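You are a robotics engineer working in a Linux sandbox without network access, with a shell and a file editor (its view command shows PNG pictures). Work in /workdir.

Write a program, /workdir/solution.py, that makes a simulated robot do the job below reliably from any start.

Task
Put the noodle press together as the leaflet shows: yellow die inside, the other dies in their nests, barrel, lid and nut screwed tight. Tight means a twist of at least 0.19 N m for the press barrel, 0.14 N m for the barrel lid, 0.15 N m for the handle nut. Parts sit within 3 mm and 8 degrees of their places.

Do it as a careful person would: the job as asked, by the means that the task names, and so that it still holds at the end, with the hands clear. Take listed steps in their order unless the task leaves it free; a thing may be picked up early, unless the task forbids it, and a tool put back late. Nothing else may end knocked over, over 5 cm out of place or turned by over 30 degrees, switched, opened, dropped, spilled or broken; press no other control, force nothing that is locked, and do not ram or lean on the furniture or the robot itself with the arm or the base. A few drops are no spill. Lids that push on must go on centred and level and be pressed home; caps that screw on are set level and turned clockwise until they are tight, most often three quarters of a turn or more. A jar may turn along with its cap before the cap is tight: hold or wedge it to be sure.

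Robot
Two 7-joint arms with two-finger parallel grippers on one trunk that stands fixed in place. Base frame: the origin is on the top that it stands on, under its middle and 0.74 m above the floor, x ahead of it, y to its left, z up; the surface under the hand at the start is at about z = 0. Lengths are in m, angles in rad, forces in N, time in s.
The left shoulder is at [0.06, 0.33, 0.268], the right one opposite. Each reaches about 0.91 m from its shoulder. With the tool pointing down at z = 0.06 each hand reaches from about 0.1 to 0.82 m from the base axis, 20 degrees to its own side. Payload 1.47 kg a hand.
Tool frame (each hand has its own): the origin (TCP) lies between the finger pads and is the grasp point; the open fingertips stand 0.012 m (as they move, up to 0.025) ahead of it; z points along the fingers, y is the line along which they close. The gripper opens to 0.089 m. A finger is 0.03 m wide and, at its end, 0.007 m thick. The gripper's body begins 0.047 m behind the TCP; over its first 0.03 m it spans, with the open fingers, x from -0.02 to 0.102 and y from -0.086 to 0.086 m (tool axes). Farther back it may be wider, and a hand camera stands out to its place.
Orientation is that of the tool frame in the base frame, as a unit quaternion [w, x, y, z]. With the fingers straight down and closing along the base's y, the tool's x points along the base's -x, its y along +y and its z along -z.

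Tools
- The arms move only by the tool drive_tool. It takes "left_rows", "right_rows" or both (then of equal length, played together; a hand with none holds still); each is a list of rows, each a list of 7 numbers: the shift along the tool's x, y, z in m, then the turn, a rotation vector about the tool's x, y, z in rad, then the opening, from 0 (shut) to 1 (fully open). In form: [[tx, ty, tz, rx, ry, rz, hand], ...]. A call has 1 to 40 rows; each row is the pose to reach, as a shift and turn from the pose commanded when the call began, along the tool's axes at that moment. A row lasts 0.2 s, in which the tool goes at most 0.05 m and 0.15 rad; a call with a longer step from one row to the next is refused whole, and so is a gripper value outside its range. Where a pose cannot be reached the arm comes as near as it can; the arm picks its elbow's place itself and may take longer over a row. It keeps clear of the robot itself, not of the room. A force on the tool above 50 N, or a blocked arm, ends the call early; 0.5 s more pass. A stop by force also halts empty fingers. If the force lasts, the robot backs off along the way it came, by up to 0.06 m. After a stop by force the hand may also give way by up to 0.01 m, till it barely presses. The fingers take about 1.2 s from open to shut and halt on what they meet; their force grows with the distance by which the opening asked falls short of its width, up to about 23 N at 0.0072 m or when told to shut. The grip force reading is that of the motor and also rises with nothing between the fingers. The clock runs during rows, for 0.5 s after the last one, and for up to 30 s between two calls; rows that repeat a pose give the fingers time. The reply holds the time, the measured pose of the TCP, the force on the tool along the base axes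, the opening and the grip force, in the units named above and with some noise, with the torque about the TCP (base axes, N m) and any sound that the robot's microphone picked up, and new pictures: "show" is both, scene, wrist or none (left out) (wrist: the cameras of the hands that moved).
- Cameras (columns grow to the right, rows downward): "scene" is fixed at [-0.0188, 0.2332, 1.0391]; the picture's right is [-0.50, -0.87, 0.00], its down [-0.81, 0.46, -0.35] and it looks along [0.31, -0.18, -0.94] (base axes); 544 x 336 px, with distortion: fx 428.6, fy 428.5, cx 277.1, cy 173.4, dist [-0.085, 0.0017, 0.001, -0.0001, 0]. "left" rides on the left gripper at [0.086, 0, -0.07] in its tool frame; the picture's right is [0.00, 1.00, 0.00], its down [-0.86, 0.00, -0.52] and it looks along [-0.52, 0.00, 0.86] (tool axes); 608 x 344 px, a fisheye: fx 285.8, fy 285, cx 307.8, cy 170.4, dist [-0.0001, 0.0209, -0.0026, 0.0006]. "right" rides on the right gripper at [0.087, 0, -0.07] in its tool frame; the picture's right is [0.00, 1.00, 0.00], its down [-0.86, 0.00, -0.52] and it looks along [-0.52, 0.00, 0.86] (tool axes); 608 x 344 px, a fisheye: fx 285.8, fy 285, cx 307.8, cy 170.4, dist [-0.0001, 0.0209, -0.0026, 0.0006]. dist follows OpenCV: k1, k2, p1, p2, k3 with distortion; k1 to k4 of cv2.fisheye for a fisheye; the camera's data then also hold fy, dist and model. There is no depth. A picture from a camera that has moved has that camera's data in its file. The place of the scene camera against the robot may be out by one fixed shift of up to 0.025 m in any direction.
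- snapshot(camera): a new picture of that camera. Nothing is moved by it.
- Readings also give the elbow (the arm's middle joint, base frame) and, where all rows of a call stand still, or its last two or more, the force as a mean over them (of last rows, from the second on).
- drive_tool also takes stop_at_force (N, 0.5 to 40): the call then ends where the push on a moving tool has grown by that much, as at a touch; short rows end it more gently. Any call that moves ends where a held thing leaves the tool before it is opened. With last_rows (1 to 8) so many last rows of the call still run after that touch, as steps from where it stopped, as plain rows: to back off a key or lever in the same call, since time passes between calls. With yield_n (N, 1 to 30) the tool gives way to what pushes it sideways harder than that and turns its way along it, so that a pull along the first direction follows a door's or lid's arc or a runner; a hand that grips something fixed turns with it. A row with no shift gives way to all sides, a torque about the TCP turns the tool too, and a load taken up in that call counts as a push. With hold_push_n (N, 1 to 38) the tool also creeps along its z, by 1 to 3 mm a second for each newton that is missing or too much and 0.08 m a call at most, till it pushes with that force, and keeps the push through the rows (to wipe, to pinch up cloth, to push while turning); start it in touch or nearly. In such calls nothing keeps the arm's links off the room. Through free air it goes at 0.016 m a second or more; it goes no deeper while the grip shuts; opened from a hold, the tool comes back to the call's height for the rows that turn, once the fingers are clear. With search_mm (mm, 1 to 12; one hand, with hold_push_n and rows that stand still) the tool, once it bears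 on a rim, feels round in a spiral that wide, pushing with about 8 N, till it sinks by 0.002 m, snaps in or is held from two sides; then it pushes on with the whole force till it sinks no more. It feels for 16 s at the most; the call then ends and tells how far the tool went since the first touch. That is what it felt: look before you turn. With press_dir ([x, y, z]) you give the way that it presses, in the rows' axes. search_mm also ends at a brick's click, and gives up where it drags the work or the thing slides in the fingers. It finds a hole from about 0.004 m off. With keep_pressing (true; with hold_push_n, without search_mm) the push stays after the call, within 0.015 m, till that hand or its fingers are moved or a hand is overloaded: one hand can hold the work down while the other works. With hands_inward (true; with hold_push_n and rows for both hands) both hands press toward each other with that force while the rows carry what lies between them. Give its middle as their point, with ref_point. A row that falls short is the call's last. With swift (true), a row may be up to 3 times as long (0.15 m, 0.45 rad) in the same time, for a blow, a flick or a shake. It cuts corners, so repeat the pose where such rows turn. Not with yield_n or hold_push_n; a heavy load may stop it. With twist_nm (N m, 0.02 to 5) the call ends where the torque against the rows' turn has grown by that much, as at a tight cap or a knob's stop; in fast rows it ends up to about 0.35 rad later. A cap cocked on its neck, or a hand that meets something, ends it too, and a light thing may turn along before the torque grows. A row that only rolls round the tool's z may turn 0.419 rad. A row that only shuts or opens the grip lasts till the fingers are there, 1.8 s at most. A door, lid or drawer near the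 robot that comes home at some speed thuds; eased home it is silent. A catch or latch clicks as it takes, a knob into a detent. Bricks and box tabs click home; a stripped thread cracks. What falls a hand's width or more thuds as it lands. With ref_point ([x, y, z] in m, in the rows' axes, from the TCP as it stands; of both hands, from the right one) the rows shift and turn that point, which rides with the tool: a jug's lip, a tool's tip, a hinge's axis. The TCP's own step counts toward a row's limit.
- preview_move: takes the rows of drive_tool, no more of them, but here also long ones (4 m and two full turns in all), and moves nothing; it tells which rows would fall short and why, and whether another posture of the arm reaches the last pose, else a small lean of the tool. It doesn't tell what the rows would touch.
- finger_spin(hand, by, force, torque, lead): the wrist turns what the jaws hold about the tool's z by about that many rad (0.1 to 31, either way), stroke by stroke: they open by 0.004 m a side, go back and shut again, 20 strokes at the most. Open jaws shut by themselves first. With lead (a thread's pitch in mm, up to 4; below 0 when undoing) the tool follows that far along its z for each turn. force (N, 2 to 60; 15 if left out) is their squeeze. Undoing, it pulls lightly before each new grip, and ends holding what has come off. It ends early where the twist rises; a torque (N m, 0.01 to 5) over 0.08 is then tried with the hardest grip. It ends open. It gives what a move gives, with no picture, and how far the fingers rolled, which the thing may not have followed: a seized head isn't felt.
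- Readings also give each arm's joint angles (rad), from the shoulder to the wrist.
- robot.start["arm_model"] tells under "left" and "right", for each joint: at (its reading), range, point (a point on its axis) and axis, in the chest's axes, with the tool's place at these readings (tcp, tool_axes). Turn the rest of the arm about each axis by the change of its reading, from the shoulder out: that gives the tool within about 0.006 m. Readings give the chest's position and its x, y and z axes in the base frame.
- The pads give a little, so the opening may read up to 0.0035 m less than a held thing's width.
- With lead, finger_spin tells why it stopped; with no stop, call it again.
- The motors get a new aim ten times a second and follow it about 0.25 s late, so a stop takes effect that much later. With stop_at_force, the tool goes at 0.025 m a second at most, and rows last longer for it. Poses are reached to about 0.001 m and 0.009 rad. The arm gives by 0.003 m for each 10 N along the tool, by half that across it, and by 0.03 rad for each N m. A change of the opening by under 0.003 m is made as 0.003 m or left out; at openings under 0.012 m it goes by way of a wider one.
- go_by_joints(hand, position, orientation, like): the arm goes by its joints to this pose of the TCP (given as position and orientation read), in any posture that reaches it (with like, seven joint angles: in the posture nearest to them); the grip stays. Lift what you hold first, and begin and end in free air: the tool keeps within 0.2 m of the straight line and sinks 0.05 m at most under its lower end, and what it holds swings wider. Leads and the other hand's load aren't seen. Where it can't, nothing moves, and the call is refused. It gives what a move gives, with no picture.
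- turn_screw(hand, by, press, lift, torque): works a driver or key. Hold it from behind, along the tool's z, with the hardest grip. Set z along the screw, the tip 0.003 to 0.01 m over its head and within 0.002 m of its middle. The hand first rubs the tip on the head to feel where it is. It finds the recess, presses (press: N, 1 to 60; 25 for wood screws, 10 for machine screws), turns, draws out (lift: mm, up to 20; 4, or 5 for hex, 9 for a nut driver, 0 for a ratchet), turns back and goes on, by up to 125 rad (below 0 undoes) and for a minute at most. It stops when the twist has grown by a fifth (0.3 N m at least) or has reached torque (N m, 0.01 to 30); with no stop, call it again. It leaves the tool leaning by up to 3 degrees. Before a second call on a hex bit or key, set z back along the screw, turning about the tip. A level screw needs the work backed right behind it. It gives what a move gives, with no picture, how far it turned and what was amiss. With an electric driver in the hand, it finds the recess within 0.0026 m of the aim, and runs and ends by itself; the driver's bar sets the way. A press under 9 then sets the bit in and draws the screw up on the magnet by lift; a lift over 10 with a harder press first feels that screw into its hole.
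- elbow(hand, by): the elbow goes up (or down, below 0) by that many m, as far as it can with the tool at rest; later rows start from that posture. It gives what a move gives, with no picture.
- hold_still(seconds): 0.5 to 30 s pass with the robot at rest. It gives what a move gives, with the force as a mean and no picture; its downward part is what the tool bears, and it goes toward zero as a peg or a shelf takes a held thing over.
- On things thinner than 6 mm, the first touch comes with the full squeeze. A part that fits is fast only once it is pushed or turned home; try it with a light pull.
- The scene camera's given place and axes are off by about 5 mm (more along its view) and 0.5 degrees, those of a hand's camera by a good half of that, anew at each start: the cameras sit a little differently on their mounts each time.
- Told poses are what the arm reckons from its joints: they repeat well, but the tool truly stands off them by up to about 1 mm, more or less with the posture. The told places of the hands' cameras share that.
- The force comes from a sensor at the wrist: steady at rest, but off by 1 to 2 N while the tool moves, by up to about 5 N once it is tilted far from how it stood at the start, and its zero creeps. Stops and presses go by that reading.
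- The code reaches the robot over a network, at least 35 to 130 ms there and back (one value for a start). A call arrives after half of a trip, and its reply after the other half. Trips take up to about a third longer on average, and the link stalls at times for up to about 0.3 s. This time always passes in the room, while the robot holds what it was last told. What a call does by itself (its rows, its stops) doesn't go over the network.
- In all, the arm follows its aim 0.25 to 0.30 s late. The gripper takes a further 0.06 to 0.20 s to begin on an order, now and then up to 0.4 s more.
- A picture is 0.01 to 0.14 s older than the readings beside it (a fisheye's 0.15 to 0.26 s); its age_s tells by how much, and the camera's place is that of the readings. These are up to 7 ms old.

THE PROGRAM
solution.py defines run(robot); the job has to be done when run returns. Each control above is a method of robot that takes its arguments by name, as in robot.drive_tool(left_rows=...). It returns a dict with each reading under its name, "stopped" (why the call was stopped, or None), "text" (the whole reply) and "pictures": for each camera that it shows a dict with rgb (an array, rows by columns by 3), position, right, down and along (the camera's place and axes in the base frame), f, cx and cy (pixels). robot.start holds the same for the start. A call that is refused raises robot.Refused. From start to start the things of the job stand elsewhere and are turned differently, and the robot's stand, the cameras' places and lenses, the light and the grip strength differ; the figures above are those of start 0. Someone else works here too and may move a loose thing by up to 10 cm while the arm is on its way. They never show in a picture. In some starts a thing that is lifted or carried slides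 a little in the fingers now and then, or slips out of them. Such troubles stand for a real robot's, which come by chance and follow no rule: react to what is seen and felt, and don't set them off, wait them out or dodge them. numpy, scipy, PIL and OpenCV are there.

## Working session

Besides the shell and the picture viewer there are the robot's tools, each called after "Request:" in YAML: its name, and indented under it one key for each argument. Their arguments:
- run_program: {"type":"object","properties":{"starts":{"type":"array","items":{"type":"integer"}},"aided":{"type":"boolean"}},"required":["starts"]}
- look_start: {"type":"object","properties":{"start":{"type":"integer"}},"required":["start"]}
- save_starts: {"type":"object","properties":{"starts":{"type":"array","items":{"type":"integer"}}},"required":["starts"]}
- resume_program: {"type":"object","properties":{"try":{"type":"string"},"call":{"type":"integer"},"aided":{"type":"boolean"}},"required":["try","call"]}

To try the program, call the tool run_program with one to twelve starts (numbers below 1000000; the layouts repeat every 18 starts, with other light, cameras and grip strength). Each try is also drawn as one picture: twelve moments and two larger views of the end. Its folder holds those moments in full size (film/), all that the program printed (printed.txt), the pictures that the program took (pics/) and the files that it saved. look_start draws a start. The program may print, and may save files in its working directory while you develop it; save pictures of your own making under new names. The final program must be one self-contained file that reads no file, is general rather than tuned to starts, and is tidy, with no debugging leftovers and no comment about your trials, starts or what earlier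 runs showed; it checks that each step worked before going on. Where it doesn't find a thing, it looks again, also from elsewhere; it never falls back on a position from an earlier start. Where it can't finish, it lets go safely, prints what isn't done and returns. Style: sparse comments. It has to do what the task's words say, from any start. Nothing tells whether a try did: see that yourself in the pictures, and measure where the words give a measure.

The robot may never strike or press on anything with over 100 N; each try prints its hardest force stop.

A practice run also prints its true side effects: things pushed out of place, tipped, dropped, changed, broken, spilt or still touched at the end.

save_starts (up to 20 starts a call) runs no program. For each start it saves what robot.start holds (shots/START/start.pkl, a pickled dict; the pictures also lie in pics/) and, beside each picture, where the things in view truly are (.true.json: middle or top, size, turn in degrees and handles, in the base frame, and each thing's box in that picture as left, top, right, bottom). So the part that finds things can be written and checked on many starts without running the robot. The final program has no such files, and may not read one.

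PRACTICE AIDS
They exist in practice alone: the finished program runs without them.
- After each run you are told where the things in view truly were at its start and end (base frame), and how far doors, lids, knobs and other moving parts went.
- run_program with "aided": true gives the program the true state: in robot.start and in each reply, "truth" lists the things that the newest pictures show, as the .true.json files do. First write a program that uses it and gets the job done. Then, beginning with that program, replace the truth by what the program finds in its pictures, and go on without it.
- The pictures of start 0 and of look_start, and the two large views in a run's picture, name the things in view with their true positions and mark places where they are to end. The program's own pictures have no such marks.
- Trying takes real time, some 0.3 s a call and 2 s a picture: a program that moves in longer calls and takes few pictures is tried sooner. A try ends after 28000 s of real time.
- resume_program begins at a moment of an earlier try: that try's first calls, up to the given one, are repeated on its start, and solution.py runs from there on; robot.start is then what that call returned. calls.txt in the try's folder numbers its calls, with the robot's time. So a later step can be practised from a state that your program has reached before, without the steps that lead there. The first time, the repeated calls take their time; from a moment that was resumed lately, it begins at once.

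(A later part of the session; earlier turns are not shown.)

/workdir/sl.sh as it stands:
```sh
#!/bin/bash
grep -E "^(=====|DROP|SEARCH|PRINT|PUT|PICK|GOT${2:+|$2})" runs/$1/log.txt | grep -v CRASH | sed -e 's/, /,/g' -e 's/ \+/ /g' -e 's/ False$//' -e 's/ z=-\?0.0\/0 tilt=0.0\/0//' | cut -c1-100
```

```bash
cd /workdir && sed -n 1,420p src/f_job.py
```

```text
# ---------------------------------------------------------------- the parts

class Part:
    """Given in mm: its width between the pads and the height of the fingertips over its foot, then the height of its
    foot where it meets the press, where lowering it ends, and where it belongs. A thread has a lead and a twist (N m)
    to reach. A sighting in its place scores at least `shows`, and lies at most `off` aside."""

    def __init__(self, name, width, tips, entry, stop, home, place=(0, RING_Y), period=0.0, lead=0, twist=0.0,
                 headings=turns(16), aside=0.0, spare=14.0, squeeze=8.0, play=6.0, shows=0.2, off=5.0):
        self.name, self.shape, self.place = name, SHAPES[name], np.array(place) / 1000
        self.period, self.lead, self.twist, self.headings, self.shows = period, lead, twist, headings, shows
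        self.width, self.tips, self.entry, self.stop, self.home = np.array([width, tips, entry, stop, home]) / 1000
        self.aside, self.play, self.off = np.array([aside, play, off]) / 1000
        self.open, self.shut = np.array([width + spare, width - squeeze]) / 1000
        self.length, self.radius = flip(name)[2, 3], norm(hull_of(self.shape)[:, :2]).max()

    def like(self, T, model):
        """T, turned as near to the model as leaves the outline the same."""
        return aligned(T, model, 0 if self.name in DIES else self.period)

    def grips(self, T, leans):
        """Poses in the hand that it may get when it is taken from T."""
        reach, on_its_side = reach_of_tips(self.width), abs(T[2, 2]) < (0.5 if self is PLUNGER else 0.7)
        if on_its_side:
            heading, depth = np.arctan2(T[1, 2], T[0, 2]), min(self.length / 3, 0.014)
            places = (0.045, 0.07, 0.095) if self is PLUNGER else (self.length / 2,)
            tools = [downward(T[:3, 3] + along * T[:3, 2], heading + turn, lean) @ pose(z=depth - reach)
                     for turn in (0, PI) for lean in leans for along in places]
        else:
            foot = T if T[2, 2] > 0 else T @ flip(self.name)
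            heights = [self.tips if T[2, 2] > 0 else min(self.tips, self.length / 2 - 0.002)]
            heights += [0.035, 0.06] if self is PLUNGER and abs(T[2, 2]) < 0.95 else []
            tools = [foot @ downward((0, 0, tips), heading, lean) @ pose(0.013 * np.sign(lean), aside, -reach)
                     for tips in heights for heading in self.headings for aside in {self.aside, -self.aside}
                     for lean in ([0] if self.aside else leans)]
        ahead = reach - reach_of_tips(self.width + 0.008)
        fingers = hull_of(finger_shape(self.width + 0.008)) + (0, 0, ahead)
        too_low = np.maximum(0.002 * on_its_side - carry(np.array(tools), fingers)[..., 2].min(1), 0)
        grips = inverse(shifted(np.array(tools), np.outer(too_low, (0, 0, 1)))) @ T
        balls = hand_balls(self.width + 0.008) + (0, 0, ahead, -0.001)
        astride = (distance(self.shape, carry(inverse(grips), balls[:, :3])) > balls[:, 3] - 0.002).all(1)
        return grips[(astride | bool(self.aside)) & ((too_low < 0.002) | on_its_side)]


PARTS = [
    Part("green die", 50.8, 3, 16, 12.5, 10, (-NEST_PITCH, NEST_Y), period=PI, play=2, off=2.5),
    Part("orange die", 50.8, 3, 16, 12.5, 10, (0, NEST_Y), period=2 * PI / 7, play=2, off=2.5),
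    Part("blue die", 50.8, 3, 16, 12.5, 10, (NEST_PITCH, NEST_Y), period=PI, play=2, off=2.5),
    Part("holder", 58.8, 17, 73, 64, 64, period=PI, play=4),
    Part("yellow die", 50.8, 3, 94, 91, 72, period=PI / 3, play=2, shows=0.1),
    Part("gasket", 8.4, 0, 94, 94, 81, aside=21.1, spare=7.6, squeeze=8.4, shows=0.1),
    Part("barrel", 50.8, 48, 94, 94, 86, lead=3, twist=0.33, spare=24),
    Part("plunger", 12, 95, 166, 81, 81, spare=28),
    Part("lid", 58, 7, 213, 161, 153, lead=3, twist=0.3, spare=18, play=4, shows=0.31),
    Part("buffer ring", 28, 3, 213, 186, 171, squeeze=6, play=17),
    Part("handle", 24, 3, 213, 187, 187, period=PI, headings=(0, PI), shows=0.16),
    Part("nut", 25.6, 4, 213, 209, 203, lead=1, twist=0.22, spare=18, play=3),
]
HOLDER, GASKET, BARREL, PLUNGER, HANDLE, NUT = (PARTS[k] for k in (3, 5, 6, 7, 10, 11))
LEANS = np.radians([0, 22, -22, 40, -37, 52, -50, 60])
STROKE = 5 * PI / 8
NO_PLAN = np.inf, None, None, None


def best_of(spots):
    """The best spot for each hand and goal, in order."""
    best = {}
    for spot in sorted(spots, key=lambda s: s.cost):
        best.setdefault((spot.hand, spot.index), spot)
    return list(best.values())


def cheapest(*plans):
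    return min(plans, key=lambda plan: plan[0])


def lean_of(T):
    """How far z is from pointing down."""
    return PI - tilt_of(T)


def way_back(tools):
    return np.array([0, 0, 0.15]) - 0.1 * tools[..., :3, 2] * (1, 1, 0)


# ---------------------------------------------------------------- taking things from the table

class Fetcher(Scene):
    """Picks parts up and puts them down."""

    def __init__(self, robot):
        super().__init__(robot)
        self.doubts = []

    def picks(self, part, T, leans):
        """Spots from which to take the part at T, each with the grip that it gives; grips from its top cost least."""
        grips = part.grips(T, leans)
        if not len(grips):
            return []
        tools = T @ inverse(grips)
        costs = np.array([lean_of(grip) if tilt_of(T) < 0.7 else 3 * max(lean_of(grip) - 0.9, 0) for grip in grips])
        costs += 15 * norm(grips[:, :3, 3]) * (tilt_of(T) > 0.7 and part is PLUNGER)
        load = load_of(part.open) - (0, 0, 0.004 * (part is GASKET), 0)
        spots = best_of(s for hand in HANDS for s in self.spots(hand, tools, way_back(tools), load, [part.name], costs))
        return [(spot, grips[spot.index]) for spot in spots]

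    def rests(self, part, hand, grip, point):
        """Spots that set the part down at a point of the table; upright costs least."""
        ways = (settled(part.name, downward((0, 0, 0), 0, lean) @ grip) for lean in (-0.5, 0.5))
        ways = {round(tilt_of(T) / (PI / 2)): T for T in ways}
        if part is HOLDER and 1 in ways:
            # It cannot stand on a lug; set down past its balance, it drops the right way up.
            ways[1] = grounded(part.name, tipped(ways[1], 0.32))
        tools = np.array([pose(*point, 0.006, yaw) @ T @ inverse(grip) for T in ways.values() for yaw in turns(16)])
        costs = 4.0 * np.repeat(list(ways), 16)
        return self.spots(hand, tools, way_back(tools), load_of(part.open), [part.name], costs)

    def doubt(self, message, times):
        """A poor sight ends the attempt, but only so many times in a step."""
        if self.doubts.count(message) < times:
            self.doubts.append(message)
            raise Trouble(message)

    def sight(self, hand, part):
        """Look at a part that lies under the hand."""
        views = [self.look(hand)]
        T, support = best_fit(part.shape, [self.things[part.name]], views, ON_TABLE, self.solids([part.name]))
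        if support < PLAIN_SIGHT:
            self.doubt(f"the {part.name} is not where it was", 2)
        else:
            self.things[part.name] = patterned(part.name, T, views)
            if part.name in self.handled and abs(T[2, 2]) > 0.7 and not right_way_up(part.name, T, views):
                self.doubt(f"the {part.name} lies the other way up", 2)
        return self.things[part.name]

    def pick(self, part, spot, grip):
        hand, planned = spot.hand, self.things[part.name]
        self.withdraw(hand)
        self.jaws(hand, part.open)
        self.go(spot)
        self.tried.append(middle_of(part.name, planned))
        T = self.sight(hand, part)
        goal = part.like(T, planned) @ inverse(grip)
        above = heights_of(part.name, T).max() + 0.05 - goal[2, 3]
        self.line(hand, shifted(goal, spot.back * above / spot.back[2]), touch=10)
        T = self.sight(hand, part)
        goal = part.like(T, planned) @ inverse(grip)
        if part.tips:
            self.line(hand, goal, 0.005, touch=8)
        else:
            self.line(hand, raised(goal, -0.003), 0.003, touch=2.5)
        if self.tool(hand)[2, 3] > goal[2, 3] + 0.003:
            raise Trouble(f"the fingers met something on the way to the {part.name}")
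        excess = self.jaws(hand, part.shut) - part.width
        if not -min(part.width / 6, 0.004) < excess < 0.005:
            raise Trouble(f"the fingers did not close on the {part.name}")
        # Only the knurled half, which belongs at the bottom, is this wide.
        if part is BARREL and tilt_of(T) < 0.1 and excess > 0.002:
            T = T @ flip(part.name)
        self.handled.add(part.name)
        self.tried.clear()
        del self.things[part.name]
        centring = 0, (inverse(goal) @ self.tool(hand))[1, 3], 0
        self.held[hand] = part.name, shifted(inverse(self.tool(hand)) @ T, centring)
        self.withdraw(hand)

    def release(self, hand, part, T):
        self.held[hand], self.things[part.name] = None, T
        self.jaws(hand, min(part.open, part.width + 0.008))

    def put_down(self, part, spot):
        hand, grip = spot.hand, self.held[spot.hand][1]
        self.go(spot)
        if self.line(hand, raised(spot.goal, 0.025), touch=10):
            raise Trouble(f"the {part.name} met something over the table")
        self.line(hand, raised(spot.goal, -0.012), 0.003, touch=4)
        T = self.tool(hand) @ grip
        self.release(hand, part, settled(part.name, T, middle_of(part.name, T)))
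        self.jaws(hand, part.open)
        self.withdraw(hand)

    def begin_sweep(self, name, starts, ends, width, costs):
        """Go to the best start, beside or astride a part, from which the hand has room to go on to the matching end."""
        load, shifts = load_of(width), (starts - ends)[:, :3, 3]
        onward = {(hand, s.index): s.cost for hand in HANDS
                  for s in best_of(self.spots(hand, ends, shifts, load, [name], costs))}
        spots = [s for hand in HANDS for s in self.spots(hand, starts, way_back(starts), load)
                 if (hand, s.index) in onward]
        if not spots:
            return None
        spot = min(spots, key=lambda s: s.cost + onward[s.hand, s.index])
        self.withdraw(spot.hand)
        self.jaws(spot.hand, width)
        self.go(spot)
        self.handled.add(name)
        if self.line(spot.hand, spot.goal, 0.005, touch=6):
            raise Trouble(f"the fingers met something beside the {name}")
        return spot

    def lay_flat(self):
        """Tip the handle, which stands on a narrow side, over a lower edge."""
        T, width = self.things["handle"], HANDLE.length
        foot = *middle_of("handle", T)[:2], heights_of("handle", T).min()
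        frames = [pose(*foot, yaw_of(T) + turn) for turn in (0, PI)]
        tools = [downward((0, 0, 0.016 + reach_of_tips(width)), heading) for heading in (0, PI)]
        tipping = pose(y=-width / 2, z=0.003, roll=0.82) @ pose(y=width / 2)
        starts = np.array([frame @ tool for frame in frames for tool in tools])
        ends = np.array([frame @ tipping @ tool for frame in frames for tool in tools])
        spot = self.begin_sweep("handle", starts, ends, width + 0.014, 0.0)
        if spot:
            self.jaws(spot.hand, width - 0.008)
            for goal in (spot.goal, ends[spot.index]):
                self.line(spot.hand, raised(goal, 0.006), touch=10)
            self.line(spot.hand, raised(goal, -0.006), 0.002, touch=4)
            self.line(spot.hand, raised(self.aim[spot.hand], -0.001))
            self.jaws(spot.hand, width + 0.008)
            self.line(spot.hand, self.aim[spot.hand] @ pose(z=-0.05))
            self.withdraw(spot.hand)
            self.things["handle"] = frames[spot.index // 2] @ pose(y=-width / 2 - HANDLE.width / 2)

    def nudge(self, part):
        """Push a part that no hand gets at towards the open, with the fingers shut."""
        T, others = self.things[part.name], self.solids([part.name]) + self.walls
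        hull, balls, middle = carry(T, hull_of(part.shape)), balls_of(placed(part.shape, T)), middle_of(part.name, T)
        point = np.r_[middle[:2], hull[:, 2].min() + np.clip(np.ptp(hull[:, 2]) / 3, 0.003, 0.012)]
        places, pushes = np.array(self.free_places(part.name, middle, 0.04)).reshape(-1, 2), []
        for heading in turns(16):
            way = pose(yaw=heading)[:3, 0]
            room = (distance(others, balls[:, :3] + np.linspace(0, 0.06, 7)[:, None, None] * way) - balls[:, 3]).min(1)
            if room.min() > min(room[0], 0) - 0.003:
                cost = 30 * norm(places - (middle + 0.05 * way)[:2]).min(initial=1) + np.exp(-room[-1] / 0.02)
                for turn, lean in itertools.product(turns(4), (0, 0.6, -0.6)):
                    tool = downward(point, heading + turn, lean) @ pose(0.013 * np.sign(lean), 0, -reach_of_tips(0))
                    behind = ((middle - hull) @ way).max() + 0.013 + 0.008 * abs(np.cos(turn))
                    start, end = shifted(tool, -behind * way), shifted(tool, 0.025 * way)
                    pushes.append((start, end, cost + abs(lean), 0.05 * way))
        if pushes:
            starts, ends, costs, moves = map(np.array, zip(*pushes))
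            spot = self.begin_sweep(part.name, starts, ends, 0, costs)
            if spot:
                self.line(spot.hand, ends[spot.index], 0.004, touch=5)
                self.line(spot.hand, shifted(self.aim[spot.hand], -0.1 * moves[spot.index]))
                self.way_out[spot.hand] = self.aim[spot.hand][:3, 3] + spot.back
                self.things[part.name] = shifted(T, moves[spot.index])
                self.withdraw(spot.hand)


# ---------------------------------------------------------------- building the press

class Job(Fetcher):

    def __init__(self, robot):
        super().__init__(robot)
        self.handle_turn, self.lowered, self.done = 0.0, None, []

    def target(self, part, height):
        return self.things["stand"] @ pose(*part.place, height, self.handle_turn * (part is HANDLE))

    def seats(self, part, hand, grip, others=None):
        """Spots that lower the part into its place."""
        T = self.target(part, part.stop + 0.006)
        yaws = turns(round(2 * PI / part.period) if part.period else 16)
        tools = np.array([T @ pose(yaw=yaw) @ inverse(grip) for yaw in yaws])
        if tools[0, 2, 2] > -0.98:
            return []
        back, sweep = (0, 0, max(part.entry + 0.035, 0.15) - part.stop), STROKE * bool(part.lead or part is HANDLE)
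        return self.spots(hand, tools, back, load_of(part.open), [part.name], others=others, sweep=sweep)

    def plan(self, part, T):
        """The cheapest pick after which the same hand can lower the part into its place."""
        tried, best = set(), NO_PLAN
        for spot, grip in self.picks(part, T, [0]) if tilt_of(T) < 0.07 else []:
            key = spot.hand, spot.index if part.period else grip[1, 3] > 0.01
            if key not in tried and spot.cost < best[0] - 0.7:
                tried.add(key)
                for seat in self.seats(part, spot.hand, grip)[:1]:
                    best = cheapest(best, (spot.cost + seat.cost, spot, grip, None))
        return best

    def detour(self, part, T, picks):
        """The cheapest way from one of these picks to a better place on the table, and on from there:
        its cost, the spot and grip to take the part, and the spot to set it down."""
        radius = part.radius if tilt_of(T) < 0.7 else max(part.radius, part.length / 2)
        picks = [pick for hand in HANDS for pick in [p for p in picks if p[0].hand == hand][:6]]
        best, next_pick = NO_PLAN, {}
        for number, point in enumerate(self.free_places(part.name, T[:3, 3], radius)[:12] if picks else []):
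            if best[0] < min(spot.cost for spot, _ in picks) + 1.5 + number + 4 * (tilt_of(T) > 2.3):
                break
            later = 1 + min(self.plan(part, pose(*point))[0], 20)
            for spot, grip in picks:
                for rest in self.rests(part, spot.hand, grip, point) if later + spot.cost < best[0] else []:
                    cost, left = later + spot.cost + rest.cost, settled(part.name, rest.goal @ grip, point)
                    key = number, *left[:3, 2].round(1)
                    if cost < best[0] and tilt_of(left) > 0.7 and key not in next_pick:
                        next_pick[key] = min([s.cost for s, _ in self.picks(part, left, LEANS)] + [20])
                    best = cheapest(best, (cost + next_pick.get(key, 0), spot, grip, rest))
        return best

    def fetch(self, part):
        """Get the part into a hand that can bring it to its place."""
        for _ in range(5):
            T = self.things[part.name]
            plan = self.plan(part, T)
            if plan[0] > 3:
                plan = cheapest(plan, self.detour(part, T, self.picks(part, T, LEANS)))
            _, spot, grip, rest = plan
            if not spot:
                if part is HANDLE and abs(T[2, 1]) > 0.9:
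                    self.lay_flat()
                else:
                    self.nudge(part)
                break
            self.pick(part, spot, grip)
            if not rest:
                return spot.hand
            self.put_down(part, rest)
        raise Trouble(f"no hand gets at the {part.name}")

    def set_aside(self, hand, part):
        """Put down what the hand holds."""
        grip = self.held[hand][1]
        rest = self.detour(part, self.tool(hand) @ grip, [(Spot(hand, *[None] * 4, 0, 0), grip)])[3]
        if not rest:
            raise Trouble(f"there is no place to put the {part.name} down")
        self.put_down(part, rest)

    def sight_press(self, views, part, blockers):
        """Correct the place of the press from views of where this part goes; tells whether it shows plainly."""
        T = self.target(part, part.entry)
        shape = placed(self.solids(set(self.things) - set(self.press) | {part.name}), inverse(T))
        seen, support = best_fit(shape, [T], views, (0.002, 0.002, 0, 0, 0, 0.01), blockers)
        self.press_lost = support < PLAIN_SIGHT
        if not self.press_lost:
            self.things.update({name: seen @ inverse(T) @ self.things[name] for name in self.press})
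        return not self.press_lost

    def sight_grip(self, hand, part, view):
        """The pose of the part in a hand that points down; it may have slid, but not upward."""
        tool = self.tool(hand)
        held = tool @ self.held[hand][1]
        leeway = 0.0006, 0.0003, 0.002, 0.002, 0.003, 0.04
        T, support = best_fit(part.shape, [held], [view], leeway, axes=tool[:3, :3])
        if support < PLAIN_SIGHT:
            self.doubt(f"the {part.name} has slid in the fingers", 2)
        return raised(part.like(T, held), min((held - T)[2, 3], 0))

    def insert(self, hand, part):
        spots = self.seats(part, hand, self.held[hand][1])
        if not spots:
            raise Trouble(f"the {hand} hand cannot bring the {part.name} to its place")
        self.go(spots[0])
        if self.line(hand, raised(spots[0].goal, part.entry + 0.03 - part.stop), touch=10):
            self.press_lost = True
            raise Trouble(f"the {part.name} met something over the press")
        view = self.look(hand)
        T = self.sight_grip(hand, part, view)
        if not self.sight_press([view], part, placed(part.shape, T)):
            self.doubt("the press is not where it was", 1)
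        target = aligned(self.target(part, part.stop), T, part.period)
        goal = target @ inverse(pose(*T[:3, 3], yaw_of(T))) @ self.tool(hand)
        self.line(hand, raised(goal, part.entry - part.stop + 0.008), touch=8)
        for searches in itertools.count():
            self.line(hand, raised(goal, -0.004), 0.003, touch=4)
            high = self.tool(hand)[2, 3] - goal[2, 3]
            if high < part.play:
                break
            if searches > 2 * (part is HANDLE):
                raise Trouble(f"the {part.name} does not go in")
            if part is HANDLE and high < 0.02:
                self.find_square(hand)
            else:
                self.drive(hand, np.zeros((2, 6)), hold_push_n=5, search_mm=3)
            goal[:2, 3] = self.tool(hand)[:2, 3]
        self.line(hand, raised(self.aim[hand], 0.001))
        self.lowered = part
        self.release(hand, part, self.target(part, part.stop if part.lead else part.home))
        self.withdraw(hand)

    def find_square(self, hand):
        """Turn the handle a quarter round, pressing lightly, so that it drops on; then back, with the plunger."""
        before = self.aim[hand]
        self.drive(hand, np.outer(np.arange(1, 41), (0, 0, 0, 0, 0, 0.042)), hold_push_n=3)
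        self.line(hand, shifted(before, self.tool(hand)[:3, 3] - before[:3, 3]))

    def seen_in_place(self, part, height, views):
        """The part's pose, if the views show it in its place with its foot at this height.
        A fainter sight will do where the hand felt it go in."""
        if views and self.sight_press(views, part, placed(part.shape, self.target(part, height))):
            target, blockers = self.target(part, height), self.solids([part.name])
            T, support = best_fit(part.shape, [target], views, (0.0015, 0.0015, 0, 0, 0, 0.04), blockers)
            score = support * np.sqrt(tint(part.name, T, views, blockers))
            if score > part.shows * (0.7 if part is self.lowered else 1) and norm((T - target)[:2, 3]) < part.off:
                self.things[part.name] = target
                if part.name not in self.press:
                    self.press.append(part.name)
                return T
        return None

    def check(self, hand, part, height):
        T = self.seen_in_place(part, height, [self.look(hand)])
        if T is None:
            if part.name in self.press:
                self.press.remove(part.name)
            raise Trouble(f"the {part.name} does not seem to sit in its place")
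        return T

    def turners(self, part, hands=HANDS, others=None):
        grip = part.grips(np.eye(4), [0])[0]
        return best_of(spot for hand in hands for spot in self.seats(part, hand, grip, others))

    def holds(self, headings):
        """The best pair of spots: one hand takes an end of the handle, level and along a heading, the other the nut."""
        axis = self.target(HANDLE, HANDLE.home + 0.008)[:3, 3]
        tools = np.array([downward(axis, heading, -PI / 2) @ pose(z=-0.063) for heading in headings])
        costs = 0.3 * (np.abs(wrap(headings - yaw_of(self.things["stand"]), PI)) > 0.01)
        load, back, pairs = load_of(0.05), -0.04 * tools[:, :3, 2], []
        for hold in best_of(s for hand in HANDS for s in self.spots(hand, tools, back, load, ["handle", "nut"], costs)):
            if len(pairs) < 4:
```

```bash
cd /workdir && sed -n 420,547p src/f_job.py; cat src/e_scene.py; cat src/z_dev.py; cat dev/main.py dev/rs.py
```

```text
            if len(pairs) < 4:
                others = self.body(hold.hand, hold.way, load)
                pairs += [(hold, turner) for turner in self.turners(NUT, [other(hold.hand)], others)[:1]]
        if not pairs:
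            raise Trouble("no hand can hold the handle")
        return min(pairs, key=lambda pair: pair[0].cost + pair[1].cost)

    def choose_handle_turn(self):
        turn = turns(24)
        self.handle_turn = turn[self.holds(yaw_of(self.things["stand"]) + turn)[0].index] % PI

    def stroke(self, hand, angle, **options):
        """Turn what is between the jaws clockwise, and roll back with them open; tells whether the twist ended it."""
        before = self.aim[hand]
        stopped = self.call("finger_spin", hand=hand, by=angle, force=20, **options)
        self.aim[hand], self.opening[hand] = self.tool(hand), self.width(hand)
        self.line(hand, raised(before, self.aim[hand][2, 3] - before[2, 3]))
        if stopped and "twist" not in stopped:
            raise Trouble(f"turning failed: {stopped}")
        return bool(stopped)

    def tighten(self, part):
        hold, spot = self.holds(yaw_of(self.things["handle"]) + turns(2)) if part is NUT else (None, None)
        spot = spot or next(iter(self.turners(part)), None)
        if not spot:
            raise Trouble(f"no hand can turn the {part.name}")
        hand = spot.hand
        if hold:
            self.jaws(hold.hand, 0.05)
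            self.go(hold)
            if self.line(hold.hand, hold.goal, 0.005, touch=6) or self.jaws(hold.hand, HANDLE.shut) < 0.02:
                raise Trouble("the fingers did not close on the handle")
        self.withdraw(hand)
        self.jaws(hand, part.open)
        self.go(spot)
        T = self.check(hand, part, self.things[part.name][2, 3])
        if self.line(hand, shifted(spot.goal, T[:3, 3] - (*spot.goal[:2, 3], part.stop + 0.006)), 0.005, touch=6):
            raise Trouble(f"the fingers met something on the way to the {part.name}")
        sink, thread = part.lead / 1000 * STROKE / (2 * PI), {"torque": part.twist, "lead": part.lead}
        for _ in range(int((part.stop - part.home) / sink) + 8):
            if self.stroke(hand, STROKE, **thread) and self.stroke(hand, 1.0, **thread):
                break
            self.things[part.name] = self.target(part, max(self.things[part.name][2, 3] - sink, part.home))
        else:
            raise Trouble(f"the {part.name} does not get tight")
        if hold:
            self.jaws(hold.hand, 0.05)
            self.withdraw(hold.hand)
            if self.handle_turn > 0.1:
                for _ in range(2):
                    self.stroke(hand, self.handle_turn / 2)
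                self.handle_turn = 0.0
                self.things["handle"] = self.target(HANDLE, HANDLE.home)
        self.withdraw(hand)
        self.check(hand, part, part.home)

    def let_go(self, part):
        """Free both hands, and get them clear."""
        for hand in HANDS:
            if self.way_out[hand] is not None and not self.held[hand]:
                self.jaws(hand, max(part.open, self.width(hand) + 0.008 * (part is NUT)))
            self.withdraw(hand)
        for hand in HANDS:
            if self.held[hand]:
                self.set_aside(hand, part)

    def search(self, part):
        """Look for a part in its place, round where it was, and then everywhere."""
        name, views = part.name, []
        if name in self.things:
            last, place = self.things[name][:3, 3], self.target(part, part.home + part.length)[:3, 3]
            if name in self.handled and norm((last - place)[:2]) < 0.12:
                views = self.views_round(place, (max(place[2], part.entry) + 0.11,) * 3)
                heights = (last[2] if part is self.lowered else part.stop, part.stop, part.home)
                for height in dict.fromkeys(heights) if part.lead else (part.home,):
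                    if self.seen_in_place(part, height, views) is not None:
                        return
            views += self.views_round(last, (0.27 + last[2] / 2,) * 4)
        untouched = name not in self.handled and self.attempt < 3
        self.find_again(name, [self.find_moved] * untouched + [self.find_fallen], views)

    def mount(self, part):
        """One attempt at a step of the leaflet; a later one first sets right what went wrong."""
        in_hand = any(self.held.values())
        if self.attempt:
            self.let_go(part)
        if self.press_lost:
            self.find_press()
        if part.name not in self.things or self.attempt and not in_hand and part.name not in self.press:
            self.search(part)
        if part.name not in self.press:
            if part is HANDLE:
                self.choose_handle_turn()
            self.lowered = None
            hand = self.fetch(part)
            self.insert(hand, part)
            self.check(hand, part, part.stop if part.lead else part.home)
        if part.lead:
            self.tighten(part)

    def work(self):
        self.survey([part.name for part in PARTS])
        for part in PARTS:
            self.doubts, self.tried = [], []
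            for self.attempt in range(12):
                if attempted(self.mount, part):
                    self.done.append(part.name)
                    break
            else:
                return self.let_go(part)


def attempted(step, *arguments):
    try:
        step(*arguments)
    except Exception as trouble:
        print(trouble if isinstance(trouble, Trouble) else repr(trouble))
        return False
    return True


def run(robot):
    job = Job(robot)
    attempted(job.work)
    for hand in 2 * HANDS:
        attempted(job.park, hand)
    missing = [part.name for part in PARTS if part.name not in job.done]
    print("not done: " + ", ".join(missing) if missing else "the press is put together")


# ---------------------------------------------------------------- knowing where things are

WHOLE_TABLE = (0.33, 0), (0.6, 0.9)
FAINT_SIGHT, PLAIN_SIGHT, CLEAR_SIGHT, SURE_SIGHT = 0.18, 0.3, 0.36, 0.45


class Scene(Rig):
    """A rig that looks for the things and keeps track of them."""

    def __init__(self, robot):
        super().__init__(robot)
        self.press, self.press_lost = ["stand"], False
        self.handled, self.tried, self.spread = set(), [], None

    def find(self, names, views, region=WHOLE_TABLE, neighbours=()):
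        """Note where these views show the named things, lying as they were laid out; gives those not seen.
        Their neighbours may have moved too, but not far."""
        sought = [*names, *neighbours]
        taken = self.solids(sought + ["rest"] * ("gasket" in sought)) + self.walls
        found = {name: T for name, T in Plan(views, *region).find(sought, taken).items()
                 if name in names or norm(middle_of(name, T) - middle_of(name, self.things[name])) < 0.13}
        self.things.update(found)
        if "gasket" in found:
            x, y = found["gasket"][:2, 3]
            guesses, close = [pose(x, y, 0, yaw) for yaw in turns(32)[:16]], best_views(views, np.array([x, y, 0.01]))
            rest = best_fit(SHAPES["rest"], guesses, close, ON_TABLE, self.solids(["rest"]))[0]
            self.things.update(rest=rest, gasket=aligned(found["gasket"], rest, 0))
        return [name for name in names if name not in found]

    def views_from(self, stations, hands=HANDS):
        """A picture from each station that an arm can reach; a station lists tool poses, any of which will do."""
        best = {}
        for hand in hands:
            for spot in self.spots(hand, np.concatenate(stations), np.zeros(3), self.load(hand)):
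                station = spot.index // len(stations[0])
                best[station] = min(spot, best.get(station, spot), key=lambda s: s.cost)
        views = []
        for hand in hands:
            for station in sorted(k for k in best if best[k].hand == hand):
                try:
                    self.go(best[station])
                    views.append(self.look(hand))
                except Trouble as trouble:
                    print("a viewpoint was left out:", trouble)
        return views

    def views_round(self, point, heights, hands=HANDS):
        """Pictures of one place, from as many sides as there are heights."""
        return self.views_from([[downward((*point[:2], z), side + turn) for turn in (0, -0.4, 0.4)]
                                for side, z in zip(turns(len(heights)), heights)], hands)

    def views_of_table(self, rows):
        """Pictures from rows (distance before the leaflet, places along the table, heading, lean)."""
        return self.views_from([[self.things["leaflet"] @ downward((along, -before - shift, 0.33), heading, lean)
                                 for shift in (0, -0.05, 0.05)]
                                for before, places, heading, lean in rows for along in places])

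    def note_wall(self, views):
        """The leaflet stands with its back to the wall."""
        self.walls = []
        if self.find(["leaflet"], views):
            return False
        self.walls = placed(BEHIND_LEAFLET, self.things["leaflet"])
        self.choose_parks()
        return True

    def find_wall(self):
        """Until the wall is known, the hands only rise, draw in and turn on the spot."""
        views = [self.view(hand) for hand in HANDS]
        for turn in (0, 0.7, -1.4):
            for hand in HANDS:
                self.jaws(hand, 0)
                tool = self.aim[hand]
                inward = self.arms[hand].base - tool[:2, 3]
                shift = np.r_[inward * max(1 - 0.36 / norm(inward), 0), max(0.36 - tool[2, 3], 0)]
                self.line(hand, shifted(tool, shift) @ pose(yaw=turn))
                views.append(self.look(hand))
            if self.note_wall(views):
                return views
        raise Trouble("the leaflet is not to be seen")

    def calibrate(self, hand, tries=3):
        """Correct a camera's mount from pictures of the stand; gives those pictures."""
        views = self.views_round(self.things["stand"][:3, 3], (0.18, 0.25, 0.18, 0.25), [hand])
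        if len(views) > 1:
            self.things["stand"], support = fit_mount(SHAPES["stand"], self.things["stand"], views)
            if support < SURE_SIGHT and tries > 1:
                self.find_press()
                return self.calibrate(hand, tries - 1)
        return views

    def sweeps(self):
        """Pictures of the whole table, then of its borders."""
        places = np.array([-0.42, -0.14, 0.14, 0.42])
        yield self.views_of_table([(0.3, places, 0, 0.35), (0.3, places[::-1], PI, 0.35),
                                   (0.3, (-0.2, 0.2), -PI / 2, 0.2)])
        yield self.views_of_table([(0.15, 1.4 * places, PI / 2, 0.3), (0.5, 1.4 * places[::-1], -PI / 2, 0.4),
                                   (0.7, places, 0, 0.4)])

    def survey(self, names):
        views = self.find_wall()
        for more in self.sweeps():
            views += more
            if "stand" not in self.things and not self.find(["stand"], views):
                close = self.calibrate("right") + self.calibrate("left")
                views += close
                for name, own in (("stand", close or views), ("leaflet", views)):
                    self.things[name] = fit(SHAPES[name], self.things[name], own, ON_TABLE)[0]
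            if "stand" in self.things and not self.find([name for name in names if name not in self.things], views):
                break
        if "stand" not in self.things:
            raise Trouble("the stand is not to be seen")
        for name in names:
            if name not in self.things:
                self.find_fallen(name, views, WHOLE_TABLE)
        self.spread = Delaunay([T[:2, 3] for T in self.things.values()] + [arm.base for arm in self.arms.values()])

    def find_moved(self, name, views, region):
        """Whether the views show a thing as it was laid out."""
        centre, half = region
        near = {thing for thing, T in self.things.items() if (np.abs(T[:2, 3] - centre) + 0.1 < half).all()}
        neighbours = near - {name, "leaflet", "rest", *self.press, *self.handled}
        return not self.find([name], views, region, sorted(neighbours))

    def find_fallen(self, name, views, region):
        """Whether the views show a part in any attitude; the likeliest places get a close look."""
        bearers, bounds = self.solids([name, "leaflet"]), placed(SHAPES["leaflet"], self.things["leaflet"]) + self.walls
        top = max(heights_of(built, self.things[built]).max() for built in self.press)
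        best, visited = (FAINT_SIGHT, None), []
        for hint, T in Plan(views, *region).fallen(name, bearers, bounds, {0, 0.015, 0.07, round(top, 3)}):
            place = middle_of(name, T)
            if best[0] > min(CLEAR_SIGHT, 2.5 * hint) or len(visited) > 3:
                break
            if any(norm(place - seen) < 0.015 for seen in visited):
                continue
            visited.append(place)
            close = self.views_round(place, (max(heights_of(name, T).max() + 0.11, TRAVEL_HEIGHT),) * 4)
            if len(close) > 1:
                score, T = free_fit(name, T, close, bearers + bounds)
                if score < CLEAR_SIGHT:
                    leaning = leaning_fit(name, T, close, bearers + bounds)
                    score, T = leaning if leaning[0] > max(1.2 * score, PLAIN_SIGHT) else (score, T)
                score *= 0.8 ** sum(norm(place - tried) < 0.02 for tried in self.tried)
                if score > best[0]:
                    best = score, patterned(name, T if right_way_up(name, T, close) else T @ flip(name), close)
        T = best[1]
        if T is not None:
            level = heights_of(name, T).min() < 0.004 and abs(wrap(tilt_of(T), PI / 2)) < 0.1
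            self.things[name] = settled(name, T, middle_of(name, T)) if level else T
        return T is not None

    def find_again(self, name, finders, views=()):
        """Look for a thing in these views of where it was, and then everywhere."""
        if views and any(finder(name, views, (self.things[name][:2, 3], (0.3, 0.3))) for finder in finders):
            return
        views = list(views)
        for more in self.sweeps():
            views += more
            if any(finder(name, views, WHOLE_TABLE) for finder in finders):
                return
        raise Trouble(f"the {name} is not to be seen")

    def find_press(self):
        """Find the stand anew, and with it what has been built on it."""
        before, self.press_lost = self.things["stand"], False
        views = self.views_round(before[:3, 3], (0.33,) * 4)
        built = {name: self.things.pop(name) for name in self.press[1:]}
        try:
            self.find_again("stand", [self.find_moved], views)
        finally:
            self.things.update({name: self.things["stand"] @ inverse(before) @ T for name, T in built.items()})

    def free_places(self, name, near, radius):
        """Points on the table with room for a thing, the nearest first."""
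        points = np.dstack(np.meshgrid(np.arange(0.16, 0.6, 0.03), np.arange(-0.6, 0.6, 0.03), 0.005)).reshape(-1, 3)
        room = distance(self.solids([name]) + self.walls, points) - radius
        reach = np.min([norm(points[:, :2] - arm.base) for arm in self.arms.values()], 0)
        cost = norm(points - near) + 0.4 * np.exp(-room / 0.04) + 2 * np.maximum(0.33 - reach, 0)
        usable = (room > 0.02) & (reach > 0.22) & (self.spread.find_simplex(points[:, :2]) >= 0)
        places = []
        for point in points[usable][np.argsort(cost[usable])]:
            if all(norm(point[:2] - place) > 0.08 for place in places):
                places.append(point[:2])
        return places


import pickle, time, traceback
LOG=open('log.txt','w')
def log(*a): LOG.write(' '.join(map(str,a))+'\n'); LOG.flush()
np.set_printoptions(precision=4,suppress=True,linewidth=200)
NAMES={'press stand':'stand','thin noodle die':'yellow die','flat noodle die':'green die','thick noodle die':'orange die','wide noodle die':'blue die','die holder':'holder','barrel gasket':'gasket','press plunger':'plunger','buffer ring':'buffer ring','press handle':'handle','press barrel':'barrel','barrel lid':'lid','handle nut':'nut','leaflet':'leaflet','wooden rest':'rest'}
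def true_pose(t):
    n=NAMES[t['name']]; a=np.radians(t['yaw']); x,y,z=t['centre']
    if n=='barrel' and t['foot_top_z'][1]-t['foot_top_z'][0]<0.07: return pose(x,y,z,a,PI/2)@pose(z=-0.04)
    return pose(x,y,t['foot_top_z'][0],a)
class Spy:
    def __init__(s,robot):
        s.r=robot; s.Refused=robot.Refused; s.start=robot.start; s.n=0; s.truth={}; s.tag=''; s.f=open('views.pkl','wb'); s.note(s.start)
        pickle.dump({k:v for k,v in s.start.items() if k!='pictures'},s.f)
    def note(s,r):
        for t in r.get('truth') or []:
            if t['name'] in NAMES: s.truth[NAMES[t['name']]]=t
    def __getattr__(s,m):
        def f(**kw):
            s.n+=1; h=kw.get('hand') or ('left' if 'left_rows' in kw else 'right')
            try: r=getattr(s.r,m)(**kw)
            except s.Refused as e: log(f'#{s.n} {m} REFUSED {e}'); raise
            s.note(r)
            if h+'_position' in r:
                o={k:v for k,v in kw.items() if k not in('hand','position','orientation','like','left_rows','right_rows')}
                dq=f" dq={np.abs(np.array(kw['like'])-r[h+'_joint angles']).max():.3f}" if 'like' in kw else ''
                if 'like' in kw and np.abs(np.array(kw['like'])-r[h+'_joint angles']).max()>0.2: dq+=f" like={np.round(kw['like'],2).tolist()} got={np.round(r[h+'_joint angles'],2).tolist()}"
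                snd=[l for l in r['text'].split('\n') if l.startswith(('sound','fingers rolled','heard'))or 'thud' in l or 'crack' in l or 'felt' in l or 'first touch' in l]
                log(f"#{s.n} {m[:5]} {h[0]} t={r['t']} p={r[h+'_position']} F={r[h+'_ft_force']} w={r[h+'_grip_width']} g={r[h+'_grasp_force']} q7={r[h+'_joint angles'][6]} Tz={r[h+'_torque'][2]}{dq} {o or ''} {(r['stopped'] or '').replace('the force on the tool changed by as much as was asked; the commanded pose','FORCE')[:150]} {snd or ''}")
            if r.get('pictures'):
                pickle.dump(dict(n=s.n,tag=s.tag,state={k:v for k,v in r.items() if k not in('text','truth')},truth=dict(s.truth),seen=[NAMES.get(t['name']) for t in r.get('truth') or []]),s.f); s.f.flush()
            return r
        return f

LAST={}
Part.middle=lambda p,T: middle_of(p.name,T)
_fit=fit
def fit(*a,**k):
    r=_fit(*a,**k); LAST['fit']=r; return r
def vec(A,B):
    v=np.r_[1000*(B[:3,3]-A[:3,3]),np.degrees(Rotation.from_matrix(B[:3,:3]@A[:3,:3].T).as_rotvec())]; return v.round(1).tolist()
_free=free_fit
def free_fit(name,T,views,b):
    r=_free(name,T,views,b)
    if sys._getframe(1).f_code.co_name=='find_fallen': log('  CLOSE'.strip(),name,f's={r[0]:.2f}',len(views),middle_of(name,r[1]).round(3),f'tilt {np.degrees(tilt_of(r[1])):.0f}','up' if right_way_up(name,r[1],views) else 'over')
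    return r
_tint=tint
def tint(*a):
    LAST['tint']=_tint(*a); return LAST['tint']
import sys
_print=print
def print(*a): _print(*a); log('PRINT',*a)
class Dev(Job):
    def tr(s,n):
        t=s.robot.truth.get(n); return f"true={t['centre']} z={t['foot_top_z']} yaw={t['yaw']} tilt={t.get('tilt')}" if t else ''
    def err(s,n,T):
        t=s.robot.truth.get(n)
        if not t: return ''
        p=[p for p in PARTS if p.name==n]; m=p[0].middle(T) if p else T[:3,3]
        return f"err={(1000*(m-t['centre']))[:2].round(1).tolist()} z={1000*T[2,3]:.1f}/{1000*t['foot_top_z'][0]:.0f} tilt={np.degrees(tilt_of(T)):.1f}/{t.get('tilt')} yaw={np.degrees(yaw_of(T)):.0f}/{t['yaw']:.0f}"
    def note(s,tag):
        s.robot.tag=tag
        pickle.dump(dict(n=s.robot.n,meta=tag,things=dict(s.things),held=dict(s.held),mounts={h:m.copy() for h,m in s.mounts.items()},press=list(s.press)),s.robot.g); s.robot.g.flush()
    def survey(s,names):
        s.robot.tag='survey'; super().survey(names); s.note('surveyed')
        for n,T in s.things.items(): log('FOUND',n,s.err(n,T))
    def mount(s,p): log('=====' if not s.attempt else '--- again',p.name,f'call {s.robot.n} cpu {time.process_time():.0f}'); s.note('place '+p.name); return super().mount(p)
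    def search(s,p):
        s.note('search '+p.name)
        try: return super().search(p)
        finally: log('SEARCH',p.name,s.err(p.name,s.things[p.name]) if p.name in s.things else '',p.name in s.press); s.note('searched '+p.name)
    def tighten(s,p): log('===== tighten',p.name,f'call {s.robot.n}'); s.note('tighten '+p.name); return super().tighten(p)
    def pick(s,p,spot,grip): log('PICK',p.name,spot.hand,f'{spot.cost:.1f} lean {np.degrees(np.arccos(np.clip(-spot.goal[2,2],-1,1))):.0f}'); s.picking=p; return super().pick(p,spot,grip)
    def put_down(s,p,spot): log('PUT',p.name,f'{spot.cost:.1f}',spot.goal[:3,3]); return super().put_down(p,spot)
    def sight(s,h,p):
        s.note('sight '+p.name)
        try: return super().sight(h,p)
        finally: log('SIGHT',p.name,s.err(p.name,s.things[p.name]) if p.name in s.things else '',f"s={LAST['fit'][1]:.2f}")
    def insert(s,h,p):
        s.robot.tag='insert '+p.name; return super().insert(h,p)
    def sight_grip(s,h,p,v):
        s.note('grip '+p.name); g=s.held[h][1]; r=super().sight_grip(h,p,v); F=LAST['fit']; t=s.tool(h)
        fr=best_fit(p.shape,[t@g],[v],(0.004,0.0003,0.004,0.003,0.1,0.05),axes=t[:3,:3])
        tr=s.robot.truth[p.name]; sl=1000*(carry(inverse(t),np.array([tr['centre']]))[0]-s.true_grip)
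        log('GRIP',p.name,s.err(p.name,F[0]),f"s={F[1]:.2f}",'ch',vec(g,inverse(t)@F[0])[:1],f'free s={fr[1]:.2f}',np.array(vec(g,inverse(t)@fr[0]))[[0,2,4]].tolist(),'slide',sl.round(0).tolist()); return r
    def jaws(s,h,w):
        r=super().jaws(h,w)
        if getattr(s,'picking',None) and w<s.picking.width: s.true_grip=carry(inverse(s.tool(h)),np.array([s.robot.truth[s.picking.name]['centre']]))[0]; s.picking=None
        return r
    def sight_press(s,v,p,b):
        T=s.target(p,0); r=super().sight_press(v,p,b); log('PRESS',s.err('stand',s.things['stand']),f"s={LAST['fit'][1]:.2f}",'change',vec(T,s.target(p,0))[:2],'axis',s.target(p,0)[:2,3]); return r
    def check(s,h,p,z):
        s.robot.tag='check '+p.name; s.note('check '+p.name)
        return super().check(h,p,z)
    def seen_in_place(s,p,z,views):
        try: return super().seen_in_place(p,z,views)
        finally: log('CHECK',p.name,s.err(p.name,LAST['fit'][0]),f"s={LAST['fit'][1]*LAST.get('tint',0)**.5:.2f}",'off',vec(s.target(p,z),LAST['fit'][0])[:2],s.tr(p.name))
def attempted(step,*a):
    try: step(*a)
    except Trouble as e: print(e); return False
    except Exception: print('CRASH',traceback.format_exc()[-500:]); return False
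    return True
_run=run
def run(robot):
    global Job
    spy=Spy(robot); spy.g=open('meta.pkl','wb'); Job=Dev
    try: _run(spy)
    except Exception: print('CRASH',traceback.format_exc()[-600:]); log(traceback.format_exc())

def run(robot):
    """resume with the things of an earlier dev try"""
    spy=Spy(robot); spy.g=open('meta.pkl','wb'); st=dict(robot.start); st.setdefault('arm_model',ARM); spy.start=st
    s=Dev(spy); s.things={n:np.array(T) for n,T in THINGS.items()}; s.press=list(PRESS)
    for h in HANDS: s.mounts[h][:]=MOUNTS[h]
    s.walls=placed(BEHIND_LEAFLET,s.things['leaflet']); s.choose_parks(); s.handled=set(HANDLED)
    s.spread=Delaunay([np.array(T)[:2,3] for T in THINGS0.values()]+[a.base for a in s.arms.values()])
    P={p.name:p for p in PARTS}
    try: resumed(s,P)
    except Exception: print('CRASH',traceback.format_exc()[-600:])
```

```bash
cd /workdir && ./sl.sh 056_start140 | tail -50
```

```text
===== green die call 69 cpu 45
PICK green die left 0.7 lean 0
PRINT no free way for the left arm
SEARCH green die err=[0.3,-1.0] yaw=130/129
PICK green die left 0.8 lean 0
===== orange die call 139 cpu 73
PICK orange die left 0.6 lean 0
DROP orange die [ 0.224 -0.102 0.205]
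PRINT the orange die slipped out
SEARCH orange die err=[0.1,0.8] z=25.4/-10 tilt=90.0/90 yaw=84/-97
PRINT no hand gets at the orange die
SEARCH orange die err=[-0.7,1.0] z=25.3/-10 tilt=90.0/90 yaw=-96/-97
PRINT no hand gets at the orange die
SEARCH orange die err=[0.1,1.8] z=25.2/-10 tilt=90.0/90 yaw=-97/-97
PRINT no hand gets at the orange die
SEARCH orange die err=[0.3,0.8] z=25.5/-10 tilt=90.0/90 yaw=82/-97
PRINT no hand gets at the orange die
SEARCH orange die err=[-0.4,1.0] z=25.4/-10 tilt=90.0/90 yaw=-97/-97
PRINT no hand gets at the orange die
SEARCH orange die err=[0.3,1.1] z=25.4/-10 tilt=90.0/90 yaw=83/-97
PRINT no hand gets at the orange die
SEARCH orange die err=[0.5,0.3] z=25.4/-10 tilt=90.0/90 yaw=83/-97
PRINT no hand gets at the orange die
SEARCH orange die err=[0.3,0.9] z=25.5/-10 tilt=90.0/90 yaw=83/-97
PRINT no hand gets at the orange die
SEARCH orange die err=[-0.4,0.5] z=25.4/-10 tilt=90.0/90 yaw=-98/-97
PRINT no hand gets at the orange die
SEARCH orange die err=[-0.5,1.5] z=25.5/-10 tilt=90.0/90 yaw=83/-97
PRINT no hand gets at the orange die
SEARCH orange die err=[0.3,1.0] z=25.4/-10 tilt=90.0/90 yaw=-97/-97
PRINT no hand gets at the orange die
PRINT not done: orange die,blue die,holder,yellow die,gasket,barrel,plunger,lid,buffer ring,handle,n
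```

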